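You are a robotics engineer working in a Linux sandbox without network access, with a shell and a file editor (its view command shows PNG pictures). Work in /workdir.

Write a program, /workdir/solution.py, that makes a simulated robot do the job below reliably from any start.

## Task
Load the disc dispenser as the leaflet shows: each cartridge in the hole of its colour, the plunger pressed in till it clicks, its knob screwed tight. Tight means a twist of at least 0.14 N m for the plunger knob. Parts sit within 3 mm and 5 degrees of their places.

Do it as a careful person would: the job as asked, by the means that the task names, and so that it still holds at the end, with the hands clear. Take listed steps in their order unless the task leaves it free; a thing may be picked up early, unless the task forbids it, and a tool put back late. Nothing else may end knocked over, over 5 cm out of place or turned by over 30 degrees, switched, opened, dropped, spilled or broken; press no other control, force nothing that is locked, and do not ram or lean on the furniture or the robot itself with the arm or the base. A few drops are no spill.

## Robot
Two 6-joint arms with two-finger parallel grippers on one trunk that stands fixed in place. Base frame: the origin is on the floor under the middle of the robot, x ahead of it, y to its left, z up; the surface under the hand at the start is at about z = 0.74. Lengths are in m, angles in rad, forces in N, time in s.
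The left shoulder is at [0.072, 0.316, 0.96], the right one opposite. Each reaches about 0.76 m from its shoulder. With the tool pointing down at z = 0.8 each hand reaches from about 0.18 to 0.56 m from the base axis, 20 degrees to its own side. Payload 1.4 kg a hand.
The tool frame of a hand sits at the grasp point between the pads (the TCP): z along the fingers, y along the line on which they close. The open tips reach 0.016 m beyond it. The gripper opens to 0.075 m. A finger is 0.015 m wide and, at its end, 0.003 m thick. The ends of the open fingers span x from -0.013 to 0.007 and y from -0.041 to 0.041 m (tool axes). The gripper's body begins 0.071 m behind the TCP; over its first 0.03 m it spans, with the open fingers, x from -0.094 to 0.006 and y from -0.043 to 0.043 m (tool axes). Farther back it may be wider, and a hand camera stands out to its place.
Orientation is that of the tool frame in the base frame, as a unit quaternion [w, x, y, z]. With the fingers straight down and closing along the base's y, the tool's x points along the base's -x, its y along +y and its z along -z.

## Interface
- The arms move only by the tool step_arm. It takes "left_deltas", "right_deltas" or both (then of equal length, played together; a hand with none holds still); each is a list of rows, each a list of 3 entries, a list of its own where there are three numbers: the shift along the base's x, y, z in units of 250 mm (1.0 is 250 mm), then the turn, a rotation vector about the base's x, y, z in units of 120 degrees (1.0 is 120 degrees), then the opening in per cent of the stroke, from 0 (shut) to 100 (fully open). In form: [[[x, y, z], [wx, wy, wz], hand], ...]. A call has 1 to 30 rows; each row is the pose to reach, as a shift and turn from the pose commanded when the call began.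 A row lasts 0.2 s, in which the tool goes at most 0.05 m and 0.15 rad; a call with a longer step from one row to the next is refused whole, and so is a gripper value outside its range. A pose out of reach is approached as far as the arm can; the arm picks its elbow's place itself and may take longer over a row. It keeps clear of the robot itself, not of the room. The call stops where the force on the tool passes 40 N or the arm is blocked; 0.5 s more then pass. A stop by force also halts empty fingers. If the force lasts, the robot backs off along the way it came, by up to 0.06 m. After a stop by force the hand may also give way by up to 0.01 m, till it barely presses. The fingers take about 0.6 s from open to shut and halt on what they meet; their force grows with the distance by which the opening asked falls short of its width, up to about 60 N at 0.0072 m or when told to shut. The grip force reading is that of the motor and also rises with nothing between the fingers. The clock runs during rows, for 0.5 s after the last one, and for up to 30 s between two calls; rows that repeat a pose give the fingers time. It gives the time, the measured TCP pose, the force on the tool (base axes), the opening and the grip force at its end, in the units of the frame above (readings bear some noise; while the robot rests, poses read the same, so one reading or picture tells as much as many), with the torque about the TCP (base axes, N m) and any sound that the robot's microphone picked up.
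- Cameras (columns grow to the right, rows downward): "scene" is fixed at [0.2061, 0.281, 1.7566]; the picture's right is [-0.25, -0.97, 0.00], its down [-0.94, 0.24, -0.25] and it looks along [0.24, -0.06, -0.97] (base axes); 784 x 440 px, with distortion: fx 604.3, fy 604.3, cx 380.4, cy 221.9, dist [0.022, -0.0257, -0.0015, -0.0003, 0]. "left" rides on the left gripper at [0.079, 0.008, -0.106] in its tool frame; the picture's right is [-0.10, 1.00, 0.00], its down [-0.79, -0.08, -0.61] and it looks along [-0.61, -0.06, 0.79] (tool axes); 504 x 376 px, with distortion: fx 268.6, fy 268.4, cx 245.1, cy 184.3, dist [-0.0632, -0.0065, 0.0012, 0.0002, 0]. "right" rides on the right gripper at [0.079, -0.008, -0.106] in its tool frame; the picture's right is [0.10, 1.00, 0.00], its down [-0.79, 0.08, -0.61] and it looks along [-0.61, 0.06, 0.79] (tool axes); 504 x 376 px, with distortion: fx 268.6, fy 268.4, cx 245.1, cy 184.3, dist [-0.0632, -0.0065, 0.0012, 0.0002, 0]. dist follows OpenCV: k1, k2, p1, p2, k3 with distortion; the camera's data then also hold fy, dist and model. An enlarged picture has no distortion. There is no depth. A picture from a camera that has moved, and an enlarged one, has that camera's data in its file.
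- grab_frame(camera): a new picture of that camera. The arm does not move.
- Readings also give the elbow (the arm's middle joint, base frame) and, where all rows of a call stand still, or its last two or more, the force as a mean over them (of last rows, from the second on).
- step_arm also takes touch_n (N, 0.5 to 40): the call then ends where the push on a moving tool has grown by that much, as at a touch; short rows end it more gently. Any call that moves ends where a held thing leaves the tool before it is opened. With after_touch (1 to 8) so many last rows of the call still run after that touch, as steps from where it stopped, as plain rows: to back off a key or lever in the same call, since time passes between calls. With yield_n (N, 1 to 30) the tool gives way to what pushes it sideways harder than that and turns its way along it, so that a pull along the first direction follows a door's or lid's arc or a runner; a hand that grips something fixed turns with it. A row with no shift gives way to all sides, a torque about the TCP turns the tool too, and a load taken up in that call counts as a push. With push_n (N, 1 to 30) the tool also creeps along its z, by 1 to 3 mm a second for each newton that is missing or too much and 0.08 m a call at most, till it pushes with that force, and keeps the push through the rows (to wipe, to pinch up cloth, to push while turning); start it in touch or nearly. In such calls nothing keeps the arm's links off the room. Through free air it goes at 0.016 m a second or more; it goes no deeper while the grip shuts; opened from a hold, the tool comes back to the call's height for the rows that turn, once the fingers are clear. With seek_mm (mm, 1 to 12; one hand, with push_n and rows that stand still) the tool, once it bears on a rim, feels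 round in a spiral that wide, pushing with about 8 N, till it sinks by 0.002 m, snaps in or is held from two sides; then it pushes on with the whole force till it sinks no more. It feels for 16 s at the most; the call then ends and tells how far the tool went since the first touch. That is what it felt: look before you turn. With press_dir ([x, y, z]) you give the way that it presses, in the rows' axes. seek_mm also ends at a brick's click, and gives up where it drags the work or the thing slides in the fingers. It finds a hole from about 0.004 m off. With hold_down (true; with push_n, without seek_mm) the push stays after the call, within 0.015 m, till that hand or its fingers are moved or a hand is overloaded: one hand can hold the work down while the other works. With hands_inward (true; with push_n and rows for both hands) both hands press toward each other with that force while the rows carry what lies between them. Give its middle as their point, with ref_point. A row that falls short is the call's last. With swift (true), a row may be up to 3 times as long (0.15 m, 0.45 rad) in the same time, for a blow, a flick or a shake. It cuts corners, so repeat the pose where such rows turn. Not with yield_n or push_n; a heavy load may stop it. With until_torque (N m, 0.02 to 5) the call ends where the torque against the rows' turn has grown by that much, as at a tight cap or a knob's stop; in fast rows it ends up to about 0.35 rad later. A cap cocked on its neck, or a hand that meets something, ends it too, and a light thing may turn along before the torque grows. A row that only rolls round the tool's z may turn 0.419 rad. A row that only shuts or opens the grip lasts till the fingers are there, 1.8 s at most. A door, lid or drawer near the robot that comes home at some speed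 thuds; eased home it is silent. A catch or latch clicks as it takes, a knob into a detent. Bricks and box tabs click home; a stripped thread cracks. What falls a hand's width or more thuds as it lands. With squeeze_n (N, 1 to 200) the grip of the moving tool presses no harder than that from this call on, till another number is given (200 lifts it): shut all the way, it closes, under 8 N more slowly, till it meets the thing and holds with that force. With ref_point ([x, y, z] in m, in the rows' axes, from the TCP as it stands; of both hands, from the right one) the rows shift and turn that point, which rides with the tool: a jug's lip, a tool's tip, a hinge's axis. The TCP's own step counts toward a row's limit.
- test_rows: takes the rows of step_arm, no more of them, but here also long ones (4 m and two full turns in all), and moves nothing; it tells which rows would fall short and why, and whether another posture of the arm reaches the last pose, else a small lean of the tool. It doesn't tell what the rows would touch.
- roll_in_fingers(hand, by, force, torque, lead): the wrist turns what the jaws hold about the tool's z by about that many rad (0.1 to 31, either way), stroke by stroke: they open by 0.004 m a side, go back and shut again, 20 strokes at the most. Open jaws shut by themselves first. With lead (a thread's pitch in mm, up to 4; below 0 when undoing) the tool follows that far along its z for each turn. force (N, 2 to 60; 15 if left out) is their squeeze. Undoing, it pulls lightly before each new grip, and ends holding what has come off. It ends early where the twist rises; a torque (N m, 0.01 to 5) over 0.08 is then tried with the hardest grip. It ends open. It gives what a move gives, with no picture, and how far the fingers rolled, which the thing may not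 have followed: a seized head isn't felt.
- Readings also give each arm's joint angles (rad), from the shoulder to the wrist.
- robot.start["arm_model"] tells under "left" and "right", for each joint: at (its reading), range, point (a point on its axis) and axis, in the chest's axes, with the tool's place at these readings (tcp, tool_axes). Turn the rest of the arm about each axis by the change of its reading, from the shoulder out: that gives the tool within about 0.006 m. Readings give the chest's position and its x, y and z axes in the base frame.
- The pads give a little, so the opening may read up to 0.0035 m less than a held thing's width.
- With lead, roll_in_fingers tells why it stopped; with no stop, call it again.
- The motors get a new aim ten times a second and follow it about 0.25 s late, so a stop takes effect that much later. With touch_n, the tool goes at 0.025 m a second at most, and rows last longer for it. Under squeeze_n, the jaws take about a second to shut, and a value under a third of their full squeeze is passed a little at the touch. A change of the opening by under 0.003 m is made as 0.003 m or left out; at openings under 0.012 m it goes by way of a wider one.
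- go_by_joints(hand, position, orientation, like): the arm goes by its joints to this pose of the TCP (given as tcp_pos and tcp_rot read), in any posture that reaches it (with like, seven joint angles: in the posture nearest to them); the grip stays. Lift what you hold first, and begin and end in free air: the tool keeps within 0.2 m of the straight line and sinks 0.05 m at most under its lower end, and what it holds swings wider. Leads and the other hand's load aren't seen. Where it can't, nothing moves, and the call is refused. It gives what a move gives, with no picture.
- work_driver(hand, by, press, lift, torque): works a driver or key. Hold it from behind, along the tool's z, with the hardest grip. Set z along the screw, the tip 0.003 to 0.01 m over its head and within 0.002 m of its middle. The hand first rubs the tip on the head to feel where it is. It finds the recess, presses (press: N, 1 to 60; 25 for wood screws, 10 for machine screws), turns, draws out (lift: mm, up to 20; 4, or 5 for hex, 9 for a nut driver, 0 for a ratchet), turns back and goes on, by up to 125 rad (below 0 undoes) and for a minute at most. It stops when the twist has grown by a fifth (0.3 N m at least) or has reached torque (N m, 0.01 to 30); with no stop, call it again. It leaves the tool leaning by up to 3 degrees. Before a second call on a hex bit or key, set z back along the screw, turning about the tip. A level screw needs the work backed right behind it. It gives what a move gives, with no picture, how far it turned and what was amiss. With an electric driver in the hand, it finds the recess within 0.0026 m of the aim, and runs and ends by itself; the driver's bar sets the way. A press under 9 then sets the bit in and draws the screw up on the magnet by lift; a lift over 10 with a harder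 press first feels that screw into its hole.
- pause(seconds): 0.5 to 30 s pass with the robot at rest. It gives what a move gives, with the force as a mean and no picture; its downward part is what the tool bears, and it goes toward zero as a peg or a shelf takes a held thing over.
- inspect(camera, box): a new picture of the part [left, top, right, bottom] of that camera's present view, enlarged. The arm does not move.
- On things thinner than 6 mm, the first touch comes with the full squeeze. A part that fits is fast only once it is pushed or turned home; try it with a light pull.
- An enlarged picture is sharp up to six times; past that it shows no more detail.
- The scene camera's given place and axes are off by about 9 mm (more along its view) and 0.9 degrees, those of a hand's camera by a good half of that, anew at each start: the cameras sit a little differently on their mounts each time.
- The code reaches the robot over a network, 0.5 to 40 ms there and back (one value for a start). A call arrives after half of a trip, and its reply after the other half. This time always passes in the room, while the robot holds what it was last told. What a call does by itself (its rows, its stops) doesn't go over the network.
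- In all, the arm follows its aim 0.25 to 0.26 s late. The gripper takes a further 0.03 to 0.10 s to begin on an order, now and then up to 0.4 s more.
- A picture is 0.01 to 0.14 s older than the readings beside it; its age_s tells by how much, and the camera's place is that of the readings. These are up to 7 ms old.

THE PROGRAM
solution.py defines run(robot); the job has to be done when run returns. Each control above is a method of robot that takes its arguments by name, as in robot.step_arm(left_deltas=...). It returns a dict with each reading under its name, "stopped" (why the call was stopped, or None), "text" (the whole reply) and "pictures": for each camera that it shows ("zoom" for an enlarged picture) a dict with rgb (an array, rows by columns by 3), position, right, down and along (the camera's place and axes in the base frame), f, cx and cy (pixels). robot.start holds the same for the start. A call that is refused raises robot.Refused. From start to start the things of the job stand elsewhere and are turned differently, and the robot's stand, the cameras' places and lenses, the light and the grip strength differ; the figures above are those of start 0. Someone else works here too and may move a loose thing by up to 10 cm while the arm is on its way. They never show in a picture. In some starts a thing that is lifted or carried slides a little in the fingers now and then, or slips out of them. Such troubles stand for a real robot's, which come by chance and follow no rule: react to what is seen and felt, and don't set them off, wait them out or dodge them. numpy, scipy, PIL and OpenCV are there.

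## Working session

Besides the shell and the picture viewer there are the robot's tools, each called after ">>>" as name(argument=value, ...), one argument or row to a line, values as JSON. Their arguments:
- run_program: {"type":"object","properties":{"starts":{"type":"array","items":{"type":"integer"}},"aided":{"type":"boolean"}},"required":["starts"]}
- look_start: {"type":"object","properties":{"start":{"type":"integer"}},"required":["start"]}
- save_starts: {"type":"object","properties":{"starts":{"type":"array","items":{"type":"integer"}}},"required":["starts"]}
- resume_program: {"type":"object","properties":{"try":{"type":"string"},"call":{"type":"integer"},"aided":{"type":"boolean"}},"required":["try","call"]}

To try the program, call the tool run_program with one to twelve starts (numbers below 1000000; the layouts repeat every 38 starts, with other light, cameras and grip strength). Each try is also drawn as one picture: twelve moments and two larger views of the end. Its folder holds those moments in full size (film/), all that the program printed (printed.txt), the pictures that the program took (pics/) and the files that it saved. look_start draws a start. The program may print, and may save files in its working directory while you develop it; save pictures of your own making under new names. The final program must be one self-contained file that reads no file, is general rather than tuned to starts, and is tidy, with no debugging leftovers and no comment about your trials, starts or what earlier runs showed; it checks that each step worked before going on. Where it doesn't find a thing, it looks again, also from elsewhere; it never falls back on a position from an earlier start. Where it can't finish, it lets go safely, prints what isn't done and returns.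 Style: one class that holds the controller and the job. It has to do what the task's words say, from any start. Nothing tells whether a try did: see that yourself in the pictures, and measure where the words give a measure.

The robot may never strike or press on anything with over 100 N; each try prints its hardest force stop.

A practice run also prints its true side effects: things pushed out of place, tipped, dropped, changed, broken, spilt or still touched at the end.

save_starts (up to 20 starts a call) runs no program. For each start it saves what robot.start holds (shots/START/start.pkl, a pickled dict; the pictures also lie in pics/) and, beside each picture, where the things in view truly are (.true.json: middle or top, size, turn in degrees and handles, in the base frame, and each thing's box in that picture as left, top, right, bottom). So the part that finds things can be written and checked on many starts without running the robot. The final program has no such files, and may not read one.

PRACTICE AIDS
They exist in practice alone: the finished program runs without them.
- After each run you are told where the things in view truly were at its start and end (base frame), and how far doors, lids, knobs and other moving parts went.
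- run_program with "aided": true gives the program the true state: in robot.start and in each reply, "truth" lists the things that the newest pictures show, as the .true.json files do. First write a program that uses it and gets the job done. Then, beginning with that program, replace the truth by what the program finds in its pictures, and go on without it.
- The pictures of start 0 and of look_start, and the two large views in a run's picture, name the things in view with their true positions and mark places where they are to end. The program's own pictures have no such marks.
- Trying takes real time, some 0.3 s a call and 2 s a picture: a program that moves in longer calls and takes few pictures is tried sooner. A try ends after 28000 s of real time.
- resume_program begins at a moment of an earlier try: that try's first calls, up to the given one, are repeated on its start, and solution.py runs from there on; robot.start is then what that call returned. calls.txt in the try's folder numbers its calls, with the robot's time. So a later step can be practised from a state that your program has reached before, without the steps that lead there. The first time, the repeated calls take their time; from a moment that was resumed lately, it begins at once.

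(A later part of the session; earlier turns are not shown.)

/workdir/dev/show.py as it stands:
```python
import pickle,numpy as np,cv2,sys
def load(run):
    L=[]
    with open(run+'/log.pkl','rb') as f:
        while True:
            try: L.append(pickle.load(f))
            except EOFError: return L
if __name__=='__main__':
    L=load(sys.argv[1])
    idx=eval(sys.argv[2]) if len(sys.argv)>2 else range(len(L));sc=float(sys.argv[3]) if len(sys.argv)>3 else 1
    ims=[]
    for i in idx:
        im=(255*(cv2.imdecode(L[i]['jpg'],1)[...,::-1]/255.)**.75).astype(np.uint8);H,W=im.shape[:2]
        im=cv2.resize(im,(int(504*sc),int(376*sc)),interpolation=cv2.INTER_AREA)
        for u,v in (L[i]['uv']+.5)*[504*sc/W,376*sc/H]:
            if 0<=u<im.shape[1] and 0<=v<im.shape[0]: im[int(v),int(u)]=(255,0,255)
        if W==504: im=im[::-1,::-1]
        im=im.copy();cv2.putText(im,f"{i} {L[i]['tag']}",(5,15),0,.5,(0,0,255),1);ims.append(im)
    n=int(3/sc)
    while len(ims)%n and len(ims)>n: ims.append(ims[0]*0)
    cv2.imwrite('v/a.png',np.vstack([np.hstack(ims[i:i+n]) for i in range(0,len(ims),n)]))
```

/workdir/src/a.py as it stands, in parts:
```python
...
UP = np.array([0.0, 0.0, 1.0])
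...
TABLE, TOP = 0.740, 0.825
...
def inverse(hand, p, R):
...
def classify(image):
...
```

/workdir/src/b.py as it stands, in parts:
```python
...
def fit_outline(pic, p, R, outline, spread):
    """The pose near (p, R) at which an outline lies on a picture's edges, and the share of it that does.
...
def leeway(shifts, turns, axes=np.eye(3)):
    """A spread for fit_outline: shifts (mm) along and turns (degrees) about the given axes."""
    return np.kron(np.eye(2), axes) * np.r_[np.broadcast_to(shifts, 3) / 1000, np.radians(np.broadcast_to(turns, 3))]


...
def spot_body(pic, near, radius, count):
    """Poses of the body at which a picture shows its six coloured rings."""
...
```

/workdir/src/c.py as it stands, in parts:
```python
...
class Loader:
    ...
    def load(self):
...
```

View /workdir/v/a.png

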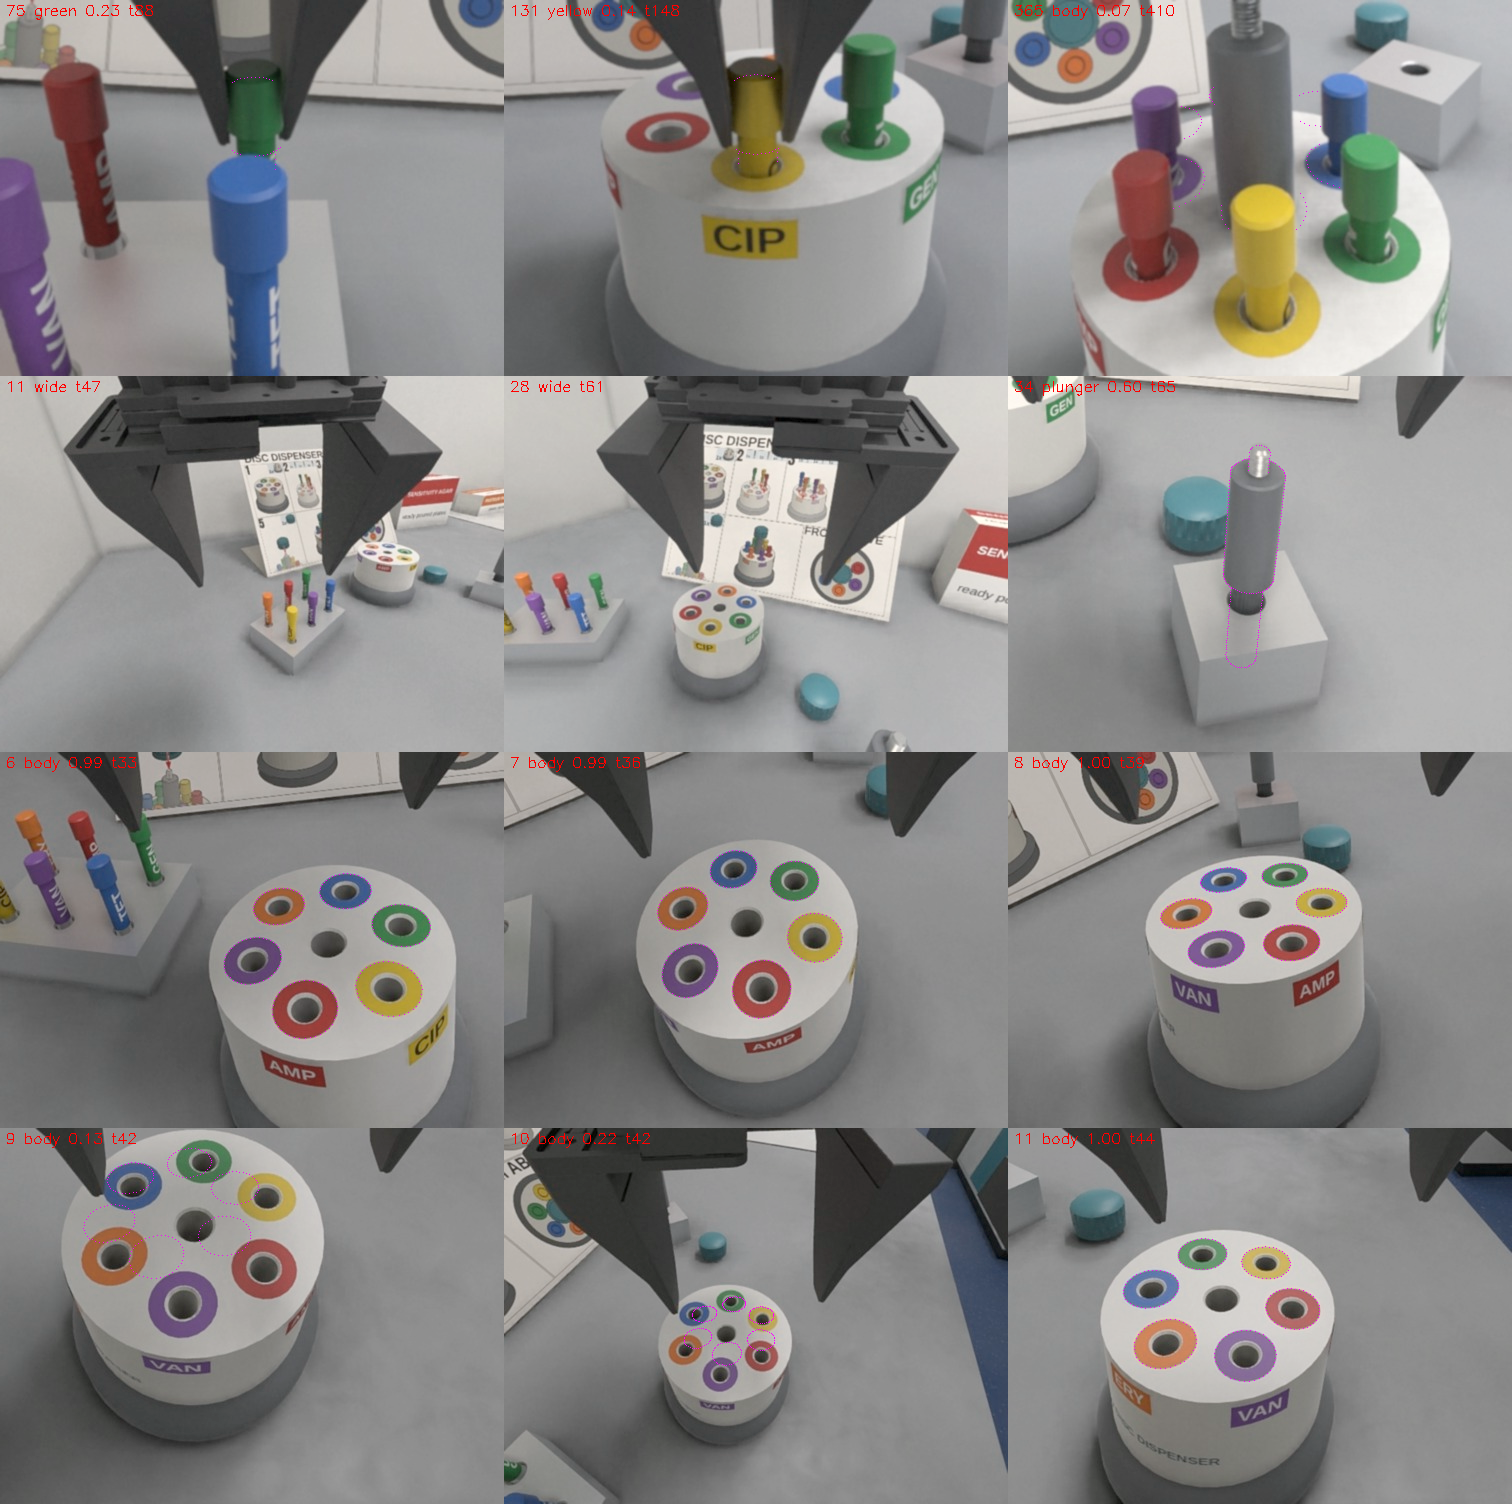

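```bash
cd /workdir; cat > dev/t4.py <<'E'
import sys; sys.path.insert(0,'dev')
from show import load
exec(open('src/a.py').read());exec(open('src/b.py').read());exec(open('src/c.py').read())
np.set_printoptions(precision=4, suppress=True, linewidth=170)
def picof(e):
    im=cv2.imdecode(e['jpg'],1).astype(np.float32); return dict(e,image=im,label=classify(im))
for run,idx in (('runs/016_start4',(6,7,8,9,11,12)),('runs/016_start1',range(1,11))):
  L=load(run)
  for i in idx:
    e=L[i]; pic=picof(e); best=(0,0,0)
    for dz in (-.03,0,.03,.06):
        pp=dict(pic,p=pic['p']-dz*UP)
        for p,R in spot_body(pp,np.r_[e['pose'][0][:2],TOP],.06,1):
            p=p+dz*UP
            for k in range(3): p,R,q=fit_outline(pic,p,R,body_outline,leeway([6,6,10],[5,5,3]))
            if q>best[2]: best=p,R,q
    p,R,q=best
    print(i,e['hand'],inverse(e['hand'],*e['tool']).round(2),'old',e['pose'][0],np.degrees(e['pose'][1][:2,2]).round(1),'new',p,np.degrees(R[:2,2]).round(1),round(np.degrees(np.arctan2(R[1,0],R[0,0])),1),round(q,2))
E
python3 dev/t4.py
```

```text
6 left [-0.86  0.67  1.08  1.13  0.43  1.02] old [ 0.4428 -0.0524  0.8397] [-3.6  5.8] new [ 0.4427 -0.0524  0.8398] [-3.6  5.8] 165.9 0.99
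7 left [-0.78  0.9   0.69  1.29  0.12  0.38] old [ 0.4481 -0.0507  0.8395] [-4.2  5.2] new [ 0.4481 -0.0507  0.8396] [-4.2  5.2] 165.8 0.99
8 left [-0.76  0.01  2.06  0.37  0.01  0.02] old [ 0.436  -0.037   0.8473] [-3.5  4.1] new [ 0.4357 -0.0368  0.8475] [-3.4  4.1] 165.6 1.0
9 left [-0.74  0.91  0.65  1.3  -0.08 -0.39] old [ 0.4954 -0.0983  0.8396] [-2.4  0.1] new [ 0.4652 -0.0624  0.8706] [-8.9  8.7] 166.1 0.98
11 left [-0.58  0.63  1.19  1.08 -0.43 -0.99] old [ 0.4527 -0.0374  0.8435] [-5.6  4.4] new [ 0.4527 -0.0373  0.8436] [-5.7  4.4] 165.8 1.0
12 left [-0.73  0.82  0.81  1.2   0.01  0.02] old [ 0.4487 -0.049   0.8404] [-4.7  4.8] new [ 0.4486 -0.049   0.8404] [-4.7  4.8] 165.6 0.99
1 right [0.29 1.   0.48 1.36 0.42 0.97] old [ 0.5637 -0.062   0.8143] [3.4 2.3] new [ 0.5637 -0.062   0.8144] [3.4 2.4] 135.6 0.99
2 right [0.42 0.95 0.62 1.23 0.12 0.31] old [ 0.5715 -0.0631  0.8195] [2.6 2.1] new [ 0.5715 -0.0631  0.8195] [2.6 2.1] 135.7 1.0
3 right [ 0.45  0.16  1.93  0.38 -0.01 -0.01] old [ 0.5713 -0.0656  0.8107] [2.5 2.3] new [ 0.5716 -0.0655  0.8105] [2.5 2.3] 135.4 1.0
4 right [ 0.48  0.92  0.65  1.18 -0.13 -0.32] old [ 0.5695 -0.0686  0.8178] [2.8 2.3] new [ 0.5695 -0.0686  0.8178] [2.8 2.3] 135.7 1.0
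5 right [ 0.59  1.    0.51  1.34 -0.43 -0.95] old [ 0.5714 -0.0711  0.8218] [2.4 2.3] new [ 0.5713 -0.0711  0.8218] [2.4 2.3] 135.8 1.0
6 left [-0.79  1.06  0.43  1.19  0.43  0.72] old [ 0.5681 -0.0627  0.8296] [-0.3  0.4] new [ 0.568  -0.0627  0.8297] [-0.3  0.4] 135.1 1.0
7 left [-0.68  1.08  0.39  1.17  0.14  0.25] old [ 0.5634 -0.0603  0.8249] [ 0.7 -0.2] new [ 0.5634 -0.0603  0.8249] [ 0.7 -0.2] 135.1 1.0
8 left [-0.64  0.37  1.65  0.43  0.01  0.01] old [ 0.5677 -0.0598  0.8266] [0.3 0.1] new [ 0.5677 -0.0598  0.8266] [0.3 0.1] 135.2 1.0
9 left [-0.59  0.96  0.6   1.06 -0.12 -0.22] old [ 0.5662 -0.0592  0.8277] [ 0.5 -0.2] new [ 0.5661 -0.0592  0.8278] [ 0.5 -0.2] 135.2 1.0
10 left [-0.45  0.93  0.68  1.11 -0.43 -0.75] old [ 0.5655 -0.0574  0.8254] [ 0.6 -0.7] new [ 0.5655 -0.0574  0.8254] [ 0.6 -0.7] 134.9 1.0
```

```bash
cd /workdir && ls -la . src dev runs && cat build.sh && cat src/a.py
```

```text
.:
total 88
drwxr-xr-x  9 agent agent  4096 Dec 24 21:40 .
drwxr-xr-x 22 root  root   4096 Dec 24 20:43 ..
-rw-r--r--  1 agent agent   119 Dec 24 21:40 build.sh
drwxr-xr-x  2 agent agent  4096 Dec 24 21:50 dev
drwxr-xr-x  2 agent agent  4096 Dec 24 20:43 pics
drwxr-xr-x 24 agent agent  4096 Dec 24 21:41 runs
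drwxr-xr-x 40 agent agent  4096 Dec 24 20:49 shots
-rw-r--r--  1 agent agent 47056 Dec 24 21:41 solution.py
drwxr-xr-x  2 agent agent  4096 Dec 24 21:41 src
drwxr-xr-x  3 agent agent  4096 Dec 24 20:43 start0
drwxr-xr-x  2 agent agent  4096 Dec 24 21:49 v

dev:
total 240
drwxr-xr-x 2 agent agent   4096 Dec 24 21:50 .
drwxr-xr-x 9 agent agent   4096 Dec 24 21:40 ..
-rw-r--r-- 1 agent agent 100197 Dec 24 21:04 a3.pkl
-rw-r--r-- 1 agent agent    989 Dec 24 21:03 a3.py
-rw-r--r-- 1 agent agent   1728 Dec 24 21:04 a3b.py
-rw-r--r-- 1 agent agent   4542 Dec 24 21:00 base.py
-rw-r--r-- 1 agent agent   3911 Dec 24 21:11 core.py
-rw-r--r-- 1 agent agent  17200 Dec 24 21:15 core2.py
-rw-r--r-- 1 agent agent   1399 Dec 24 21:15 devtools.py
-rw-r--r-- 1 agent agent   1103 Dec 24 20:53 e1.py
-rw-r--r-- 1 agent agent   1035 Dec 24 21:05 e2.py
-rw-r--r-- 1 agent agent   1004 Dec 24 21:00 e3.py
-rw-r--r-- 1 agent agent    649 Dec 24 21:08 e4.py
-rw-r--r-- 1 agent agent   1187 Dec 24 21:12 e5.py
-rw-r--r-- 1 agent agent   3424 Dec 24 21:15 e6.py
-rw-r--r-- 1 agent agent   1061 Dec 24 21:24 e7.py
-rw-r--r-- 1 agent agent   2097 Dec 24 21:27 e8.py
-rw-r--r-- 1 agent agent   2789 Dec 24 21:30 e9.py
-rw-r--r-- 1 agent agent   4426 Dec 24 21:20 fit.py
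-rw-r--r-- 1 agent agent    727 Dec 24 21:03 hues.py
-rw-r--r-- 1 agent agent   1455 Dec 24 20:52 kin0.py
-rw-r--r-- 1 agent agent   1471 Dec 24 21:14 rect.py
-rw-r--r-- 1 agent agent   1139 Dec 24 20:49 sheet.py
-rw-r--r-- 1 agent agent   1009 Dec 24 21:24 show.py
-rw-r--r-- 1 agent agent   1807 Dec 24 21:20 t1.py
-rw-r--r-- 1 agent agent   1033 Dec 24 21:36 t2.py
-rw-r--r-- 1 agent agent   1822 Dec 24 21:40 t3.py
-rw-r--r-- 1 agent agent   1000 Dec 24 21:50 t4.py
-rw-r--r-- 1 agent agent   1257 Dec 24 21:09 tips.py
-rw-r--r-- 1 agent agent   3490 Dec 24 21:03 vis0.py

runs:
total 96
drwxr-xr-x 24 agent agent 4096 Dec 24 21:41 .
drwxr-xr-x  9 agent agent 4096 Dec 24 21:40 ..
drwxr-xr-x  3 agent agent 4096 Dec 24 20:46 002_start1
drwxr-xr-x  4 agent agent 4096 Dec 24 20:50 004_start1
drwxr-xr-x  4 agent agent 4096 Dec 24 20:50 004_start13
drwxr-xr-x  4 agent agent 4096 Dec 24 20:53 005_start2
drwxr-xr-x  4 agent agent 4096 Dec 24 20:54 006_start2
drwxr-xr-x  4 agent agent 4096 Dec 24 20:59 007_start2
drwxr-xr-x  4 agent agent 4096 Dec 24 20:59 007_start7
drwxr-xr-x  4 agent agent 4096 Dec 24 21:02 008_start2
drwxr-xr-x  4 agent agent 4096 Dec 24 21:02 008_start3
drwxr-xr-x  4 agent agent 4096 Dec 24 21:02 008_start33
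drwxr-xr-x  4 agent agent 4096 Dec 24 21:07 009_start2
drwxr-xr-x  4 agent agent 4096 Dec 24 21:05 009_start29
drwxr-xr-x  4 agent agent 4096 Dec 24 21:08 010_start33
drwxr-xr-x  4 agent agent 4096 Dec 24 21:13 011_start33
drwxr-xr-x  4 agent agent 4096 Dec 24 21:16 012_start33
drwxr-xr-x  4 agent agent 4096 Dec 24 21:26 013_start33
drwxr-xr-x  4 agent agent 4096 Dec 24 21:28 014_start33
drwxr-xr-x  4 agent agent 4096 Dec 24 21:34 015_start33
drwxr-xr-x  4 agent agent 4096 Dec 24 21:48 016_start0
drwxr-xr-x  4 agent agent 4096 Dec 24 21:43 016_start1
drwxr-xr-x  4 agent agent 4096 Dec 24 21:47 016_start2
drwxr-xr-x  4 agent agent 4096 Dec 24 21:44 016_start4

src:
total 60
drwxr-xr-x 2 agent agent  4096 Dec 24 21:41 .
drwxr-xr-x 9 agent agent  4096 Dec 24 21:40 ..
-rw-r--r-- 1 agent agent  4796 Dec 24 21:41 a.py
-rw-r--r-- 1 agent agent 11354 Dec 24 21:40 b.py
-rw-r--r-- 1 agent agent 28619 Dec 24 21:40 c.py
-rw-r--r-- 1 agent agent  2287 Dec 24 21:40 dev.py
cat src/a.py src/b.py src/c.py src/dev.py > solution.py; python3 -c "import ast;ast.parse(open('solution.py').read())"
from collections import namedtuple

import cv2
import numpy as np
from scipy.ndimage import gaussian_filter1d
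from scipy.optimize import least_squares
from scipy.spatial.transform import Rotation

UP = np.array([0.0, 0.0, 1.0])
DOWN = np.diag([-1.0, 1.0, -1.0])
SIDE = {"left": 1, "right": -1}
STROKE = 0.075
TABLE, TOP = 0.740, 0.825
HUES = {"red": 0, "orange": 21, "yellow": 47, "green": 135, "knob": 189, "blue": 219, "purple": 276}
LABEL = {name: i for i, name in enumerate(HUES)}
RINGS = ["red", "yellow", "green", "blue", "orange", "purple"]
ORDER = ["green", "yellow", "red", "purple", "orange", "blue", "plunger", "knob"]
Shape = namedtuple("Shape", "length radius hold opening squeeze standing seat mouth")
SHAPES = {colour: Shape(0.084, 0.007, 0.008, 0.028, 35, 0.829, 0.029, 0.055) for colour in RINGS}
SHAPES["plunger"] = Shape(0.116, 0.011, 0.022, 0.036, 55, 0.861, 0.066, 0.050)
SHAPES["knob"] = Shape(0.031, 0.0202, 0.012, 0.056, 35, 0.771, 0.086, 0.011)
PAD = np.array([-0.002, 0.0, 0.004])
TIP = np.array([0.005, 0.0, 0.0158])
CLEAR = 0.94
LOOKOUTS = [(0.48, 0.22), (0.5, 0.0), (0.5, -0.22), (0.62, -0.1), (0.34, -0.1), (0.34, 0.15), (0.62, 0.2), (0.6, -0.36), (0.4, -0.42),
            (0.45, 0.42)]
STIFFNESS = np.array([80.0, 80.0, 80.0, 10.0, 10.0, 10.0])
JOINT_LOW = np.array([-2.0, -1.2, 0.42, -1.47, -1.42, -1.98])
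JOINT_HIGH = np.array([2.0, 1.95, 2.9, 1.47, 1.42, 1.98])


def turn(vector):
    return Rotation.from_rotvec(vector).as_matrix()


def rotvec(matrix):
    return Rotation.from_matrix(matrix).as_rotvec()


def about(axis, angle):
    c, s = np.cos(angle), np.sin(angle)
    i, j = (axis + 1) % 3, (axis + 2) % 3
    matrix = np.eye(3)
    matrix[i, i], matrix[i, j], matrix[j, i], matrix[j, j] = c, -s, s, c
    return matrix


def attitude(yaw, pitch):
    return about(2, yaw) @ about(1, -pitch) @ DOWN


def shoulder(hand):
    return np.array([0.06, 0.3 * SIDE[hand], 0.96])


def forward(hand, q):
    plane, hang = about(2, q[0]), about(1, q[1] + q[2] + q[3] - np.pi)
    wrist = (np.array([0.02, 0, 0]) + about(1, q[1]) @ [0, 0, 0.264]
             + about(1, q[1] + q[2] - np.pi / 2) @ [0.245, 0, 0.06] + hang @ [0, 0, -0.074])
    R = plane @ hang @ about(0, q[4]) @ about(2, q[5]) @ DOWN
    return shoulder(hand) + plane @ wrist + R @ [0.044, 0, 0.1663], R


def inverse(hand, p, R):
    wrist = p - R @ [0.044, 0, 0.1663] - shoulder(hand)
    yaw = np.arctan2(wrist[1], wrist[0])
    M = about(2, -yaw) @ R @ DOWN
    hang, lean, roll = np.arctan2(M[0, 2], M[2, 2]), -np.arcsin(M[1, 2]), np.arctan2(M[1, 0], M[1, 1])
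    r, z = np.hypot(*wrist[:2]) - 0.02 + 0.074 * np.sin(hang), wrist[2] + 0.074 * np.cos(hang)
    upper, fore = 0.264, np.hypot(0.245, 0.06)
    bend = np.arccos(np.clip((r * r + z * z - upper ** 2 - fore ** 2) / (2 * upper * fore), -1, 1))
    lift = np.arctan2(r, z) - np.arctan2(fore * np.sin(bend), upper + fore * np.cos(bend))
    elbow = bend + np.arctan2(0.06, 0.245)
    return np.array([yaw, lift, elbow, hang + np.pi - lift - elbow, lean, roll])


def jacobian(hand, q, point):
    """How a point that rides with the tool, and the tool's turn, follow each joint."""
    p, R = forward(hand, q)
    local = R.T @ (point - p)
    moved = [forward(hand, q + 1e-5 * e) for e in np.eye(6)]
    return np.array([np.r_[p1 + R1 @ local - point, rotvec(R1 @ R.T)] for p1, R1 in moved]).T / 1e-5


def project(pic, points):
    local = (np.asarray(points) - pic["p"]) @ pic["R"]
    return local[..., :2] / np.maximum(local[..., 2:], 1e-3) * pic["f"] + pic["centre"]


def ray(pic, uv):
    flat = (np.asarray(uv, float) - pic["centre"]) / pic["f"]
    return np.concatenate([flat, np.ones_like(flat[..., :1])], -1) @ pic["R"].T


def classify(image):
    hsv = cv2.cvtColor(np.ascontiguousarray(image, np.float32), cv2.COLOR_RGB2HSV)
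    apart = np.abs((np.arange(361)[:, None] - np.array(list(HUES.values())) + 180) % 360 - 180)
    table = np.where(apart.min(1) < 25, apart.argmin(1), -1)
    label = table[hsv[..., 0].astype(int)]
    vividness = np.minimum(hsv[..., 1] / 0.27, hsv[..., 1] * hsv[..., 2] / 16)
    return np.where(vividness > np.where(label == LABEL["knob"], 0.6, 1), label, -1)


def develop(raw, p, R):
    image = cv2.GaussianBlur(raw["rgb"].astype(np.float32), (0, 0), 0.7)
    pixels = image[::4, ::4].reshape(-1, 3)
    grey = pixels[(pixels.min(1) > 0.8 * pixels.max(1)) & (pixels.min(1) > 40)]
    if len(grey):
        image /= np.median(grey / grey.mean(1, keepdims=True), 0)
    return {"image": image, "label": classify(image), "p": p, "R": R, "f": raw["f"],
            "centre": np.array([raw["cx"], raw["cy"]])}


def sample(image, uv, outside=np.nan, how=cv2.INTER_LINEAR):
    uv = np.ascontiguousarray(uv, np.float32)
    return cv2.remap(image, uv, None, how, borderValue=(outside,) * 3)
```

```bash
cd /workdir && cat src/b.py
```

```text
def rim(radius, z, angles, centre=(0, 0)):
    """Points on a circle about the z axis, with their tangents and outward directions."""
    out = np.c_[np.cos(angles), np.sin(angles), np.zeros(len(angles))]
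    return np.hstack([out * radius + [*centre, z], np.cross(UP, out), out])


def hole_place(colour):
    angle = RINGS.index(colour) * np.pi / 3
    return 0.033 * np.array([np.cos(angle), np.sin(angle), 0])


def body_outline(eye):
    angles = np.linspace(0, 2 * np.pi, 40, endpoint=False)
    return [(rim(0.0123, 0, angles, hole_place(colour)[:2]), colour) for colour in RINGS]


def profile_of(name):
    """Radius and height (mm, from the top) of a part's corners, with the look of the face that follows each."""
    if name == "plunger":
        return [(0, 0, "metal"), (3, 0, "metal"), (4, -1, "metal"), (4, -11, "grey"), (10, -11, "grey"), (11, -12, "grey"),
                (11, -65, "grey"), (10, -66, "grey"), (7, -66, "dark"), (7, -115, "dark"), (6, -116, "dark"), (0, -116, None)]
    if name == "knob":
        return [(0, 0, name), (8, -0.5, name), (15, -2.2, name), (20.2, -6.4, name), (20, -27.3, name), (11, -31, name),
                (0, -31, None)]
    return [(0, 0, name), (6, 0, name), (7, -1, name), (7, -16, None), (5.15, -16, name), (5.15, -51, None),
            (5, -51, "clear"), (5, -83, "clear"), (4, -84, "clear"), (0, -84, None)]


def solid_outline(profile, eye):
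    """The silhouette of a turned part as seen from the eye, both in the part's own frame."""
    corners = np.array([corner[:2] for corner in profile]) / 1000
    runs = np.diff(corners, axis=0)
    normals = runs[:, ::-1] * [-1, 1] / np.linalg.norm(runs, axis=1, keepdims=True)
    bearing, away = np.arctan2(eye[1], eye[0]), np.hypot(eye[0], eye[1])
    limits = (normals * (corners[:-1] - [0, eye[2]])).sum(1)
    parts = []
    for i, (_, _, kind) in enumerate(profile[:-1]):
        if kind is None:
            continue
        if abs(limits[i]) < abs(normals[i, 0]) * away:
            count = int(np.linalg.norm(runs[i]) / 0.0015)
            for side in (-1, 1):
                angle = bearing + side * np.arccos(limits[i] / (normals[i, 0] * away))
                axes = np.array([[np.cos(angle), np.sin(angle), 0], UP])
                spots = corners[i] + (np.arange(count)[:, None] + 0.5) / max(count, 1) * runs[i]
                parts.append((np.hstack([spots @ axes, np.tile(np.r_[runs[i] @ axes, normals[i] @ axes], (count, 1))]), kind))
        if i + 1 < len(runs) and runs[i] @ normals[i + 1] > 0:
            angles = np.arange(0, 2 * np.pi, 0.001 / corners[i + 1, 0])
            facing = normals[i:i + 2, :1] * away * np.cos(angles) > limits[i:i + 2, None]
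            arc = rim(*corners[i + 1], bearing + angles[facing[0] != facing[1]])
            mean = normals[i] + normals[i + 1]
            arc[:, 6:] = arc[:, 6:] * mean[0] + UP * mean[1]
            parts.append((arc, kind))
    shown = []
    for part, kind in parts:
        sight = part[:, None, :3] + (eye - part[:, None, :3]) * np.linspace(0.004, 0.2, 30)[:, None]
        radius = np.interp(-sight[..., 2], -corners[:, 1], corners[:, 0], 0, 0)
        shown.append((part[(np.hypot(sight[..., 0], sight[..., 1]) > radius - 0.0002).all(1)], kind))
    return shown


def outline_lines(pic, p, R, outline):
    """Where an outline's points show in a picture, their outward normals, and how they follow the pose."""
    parts = outline(R.T @ (pic["p"] - p))
    model = np.vstack([part for part, _ in parts])
    kinds = np.repeat([kind for _, kind in parts], [len(part) for part, _ in parts])
    points = p + model[:, :3] @ R.T
    uv = project(pic, points)
    along = project(pic, points + 1e-4 * model[:, 3:6] @ R.T) - uv
    normal = along[:, ::-1] * [1, -1] / (np.linalg.norm(along, axis=1, keepdims=True) + 1e-12)
    normal *= np.sign(((project(pic, points + 1e-4 * model[:, 6:] @ R.T) - uv) * normal).sum(1))[:, None]
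    moves = [e + 0 * points for e in np.eye(3)] + [np.cross(e, points - p) for e in np.eye(3)]
    J = np.array([((project(pic, points + 1e-5 * m) - uv) * normal).sum(1) / 1e-5 for m in moves]).T
    shown = ~pic["hidden"](points) if "hidden" in pic else np.ones(len(uv), bool)
    return uv[shown], normal[shown], J[shown], kinds[shown]


def edge_peaks(pic, uv, normal, kinds, reach):
    """How well each pixel along the normals passes for the outline's edge (0 to 1), and that edge's exact offset."""
    steps = np.arange(-reach - 3, reach + 4)
    lines = uv[:, None] + steps[:, None] * normal[:, None]
    tangent = normal[:, None, ::-1] * [1, -1]
    profile = sum(sample(pic["image"], lines + t * tangent) for t in (-1.5, 0, 1.5)) / 3
    slope = np.nan_to_num(np.linalg.norm(profile[:, 3:-1] - profile[:, 1:-3], axis=-1))
    before, peak, after = slope[:, :-2], slope[:, 1:-1], slope[:, 2:]
    inner, outer = np.nan_to_num(profile[:, :-6]), np.nan_to_num(profile[:, 6:])
    colour = np.array([LABEL.get(kind, -1) for kind in kinds])[:, None]
    inside, outside = classify(inner), classify(outer)
    fits = (inside == colour) & ((outside != colour) | (colour < 0))
    fits &= ~np.isin(kinds, ["grey", "dark"])[:, None] | (inner.sum(-1) < outer.sum(-1))
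    faint = np.where(np.isin(kinds, ["clear", "knob"]), 3.0, 8.0)[:, None]
    alien = (inside >= 0) & (inside != colour) & (kinds != "clear")[:, None]
    strength = peak ** 2 / (peak ** 2 + faint ** 2) * np.select([fits, alien], [1, 0.1], 0.4) * (peak >= before) * (peak > after)
    return strength, steps[3:-3] + 0.5 * (after - before) / np.maximum(2 * peak - before - after, 1e-6)


def fit_outline(pic, p, R, outline, spread):
    """The pose near (p, R) at which an outline lies on a picture's edges, and the share of it that does.

    The columns of spread are the shifts and turns by which the pose may well be off.
    """
    def pose(x):
        return p + spread[:3] @ x, turn(spread[3:] @ x) @ R

    noise = np.random.default_rng(0).standard_normal((3000, 6))
    noise[0] = 0
    x, cloud = np.zeros(6), 1.2 * np.eye(6)
    for _ in range(5):
        uv, normal, J, kinds = outline_lines(pic, *pose(x), outline)
        if len(uv) < 12:
            return p, R, 0.0
        steps = noise @ cloud
        shifts = steps @ (J @ spread).T
        reach, blur = min(int(3.5 * shifts.std(0).max()) + 3, 150), max(0.12 * shifts.std(), 0.8)
        strength = gaussian_filter1d(edge_peaks(pic, uv, normal, kinds, reach)[0], blur, mode="constant") * 2.5 * blur
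        cells = np.clip(np.rint(shifts).astype(int) + reach, 0, 2 * reach)
        score = np.minimum(strength, 1)[np.arange(len(uv)), cells].mean(1) - 0.004 * ((x + steps) ** 2).sum(1)
        best = steps[np.argsort(-score)[:40]]
        x = x + best[0]
        cloud = np.linalg.cholesky((best - best[0]).T @ (best - best[0]) / len(best) + 1e-6 * np.eye(6)).T * 0.7
    for _ in range(3):
        uv, normal, J, kinds = outline_lines(pic, *pose(x), outline)
        strength, offset = edge_peaks(pic, uv, normal, kinds, 4)
        nearest = np.arange(len(uv)), (strength * np.exp(-offset.clip(-9, 9) ** 2 / 6)).argmax(1)
        strength, offset = strength[nearest], offset[nearest].clip(-9, 9)
        miss = offset
        for _ in range(4):
            weight = np.sqrt(strength / (1 + (miss / 0.6) ** 2))
            step = np.linalg.lstsq(np.vstack([J @ spread * weight[:, None], np.eye(6)]), np.r_[offset * weight, -x], rcond=None)[0]
            miss = offset - J @ spread @ step
        x = x + step
    return *pose(x), float(np.mean(strength * (np.abs(miss) < 1)))


def leeway(shifts, turns, axes=np.eye(3)):
    """A spread for fit_outline: shifts (mm) along and turns (degrees) about the given axes."""
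    return np.kron(np.eye(2), axes) * np.r_[np.broadcast_to(shifts, 3) / 1000, np.radians(np.broadcast_to(turns, 3))]


def spot_upright(pic, name, near, radius, count):
    """Places for the top of an upright part at which a picture shows a patch of its colour and build."""
    shape, cell = SHAPES[name], 0.001 if radius < 0.05 else 0.002
    grid = plan_grid(near, radius, near[2], cell)
    side = np.cross(UP, grid - pic["p"])
    side *= shape.radius / np.linalg.norm(side, axis=-1, keepdims=True)
    if name == "plunger":
        likeness = -np.log(pic["image"].mean(2) + 10) - (pic["label"] >= 0)
        depths = [0.016, 0.03, 0.045, 0.06, 0.073, 0.078]
    else:
        likeness = (pic["label"] == LABEL[name]).astype(float)
        depths = np.linspace(0.002, min(shape.length - 0.008, 0.045), 5)
    likeness = cv2.GaussianBlur(likeness.astype(np.float32), (0, 0), 1)
    left, *inside, right = [np.mean([sample(likeness, project(pic, grid - UP * z + side * s)) for z in depths], 0)
                            for s in (-1.4, -0.45, 0.45, 1.4)]
    beyond = sample(likeness, project(pic, grid + 1.4 * np.cross(side, UP) + 0.003 * UP))
    score = np.mean(inside, 0) - 0.75 * np.maximum(left, right) - 0.25 * beyond
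    return [(grid[i], np.eye(3)) for i in summits(score, 0.1, count, int(0.015 / cell))]


def plan_grid(near, radius, height, cell):
    ticks = np.arange(-int(radius / cell), int(radius / cell) + 1) * cell
    return np.stack(np.broadcast_arrays(near[0] + ticks, near[1] + ticks[:, None], height), -1)


def summits(score, floor, count, apart):
    """The cells of the highest separate peaks of a map."""
    score, cells = np.nan_to_num(score, nan=floor), []
    while len(cells) < count and score.max() > floor:
        row, column = np.unravel_index(score.argmax(), score.shape)
        cells.append((row, column))
        score[max(row - apart, 0):row + apart, max(column - apart, 0):column + apart] = floor
    return cells


def spot_body(pic, near, radius, count):
    """Poses of the body at which a picture shows its six coloured rings."""
    cell = 0.002
    grid = plan_grid(near, radius + 0.05, TOP, cell)
    label = sample(pic["label"].astype(np.float32), project(pic, grid), -1, cv2.INTER_NEAREST)
    spread = np.hypot(*np.meshgrid(*[np.arange(-7, 8) * cell] * 2))
    kernel = ((spread < 0.013) & (spread > 0.007)).astype(np.float32)
    cover = [cv2.filter2D((label == LABEL[colour]).astype(np.float32), -1, kernel / kernel.sum()) for colour in RINGS]
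    cover = np.minimum(cover, 0.7) / 0.7 / len(RINGS)
    best, heading = np.zeros(label.shape), np.zeros(label.shape)
    for yaw in np.radians(np.arange(0, 360, 5)):
        shifts = [np.round(about(2, yaw) @ hole_place(colour) / cell).astype(int) for colour in RINGS]
        score = sum(np.roll(c, (-s[1], -s[0]), (0, 1)) for c, s in zip(cover, shifts))
        heading[score > best] = yaw
        best = np.maximum(best, score)
    return [(grid[i], about(2, heading[i])) for i in summits(best, 0.25, count, 25)]


def spot_tips(pic, expected):
    grey = pic["image"].mean(2)
    tips = []
    for u, v in expected.astype(int):
        left, top = max(u - 70, 0), max(v - 70, 0)
        window = grey[top:v + 80, left:u + 70]
        dark = window < (np.percentile(window[-30:], 10) + np.median(window[:30])) / 2
        _, parts = cv2.connectedComponents(dark.astype(np.uint8))
        rows, columns = np.nonzero(parts == 1 + np.bincount(parts[-1], minlength=2)[1:].argmax())
        if not len(rows) or rows.min() == 0:
            return None
        tips.append([left + columns[rows < rows.min() + 4].mean(), top + rows.min() - 0.5])
    return np.array(tips)
```

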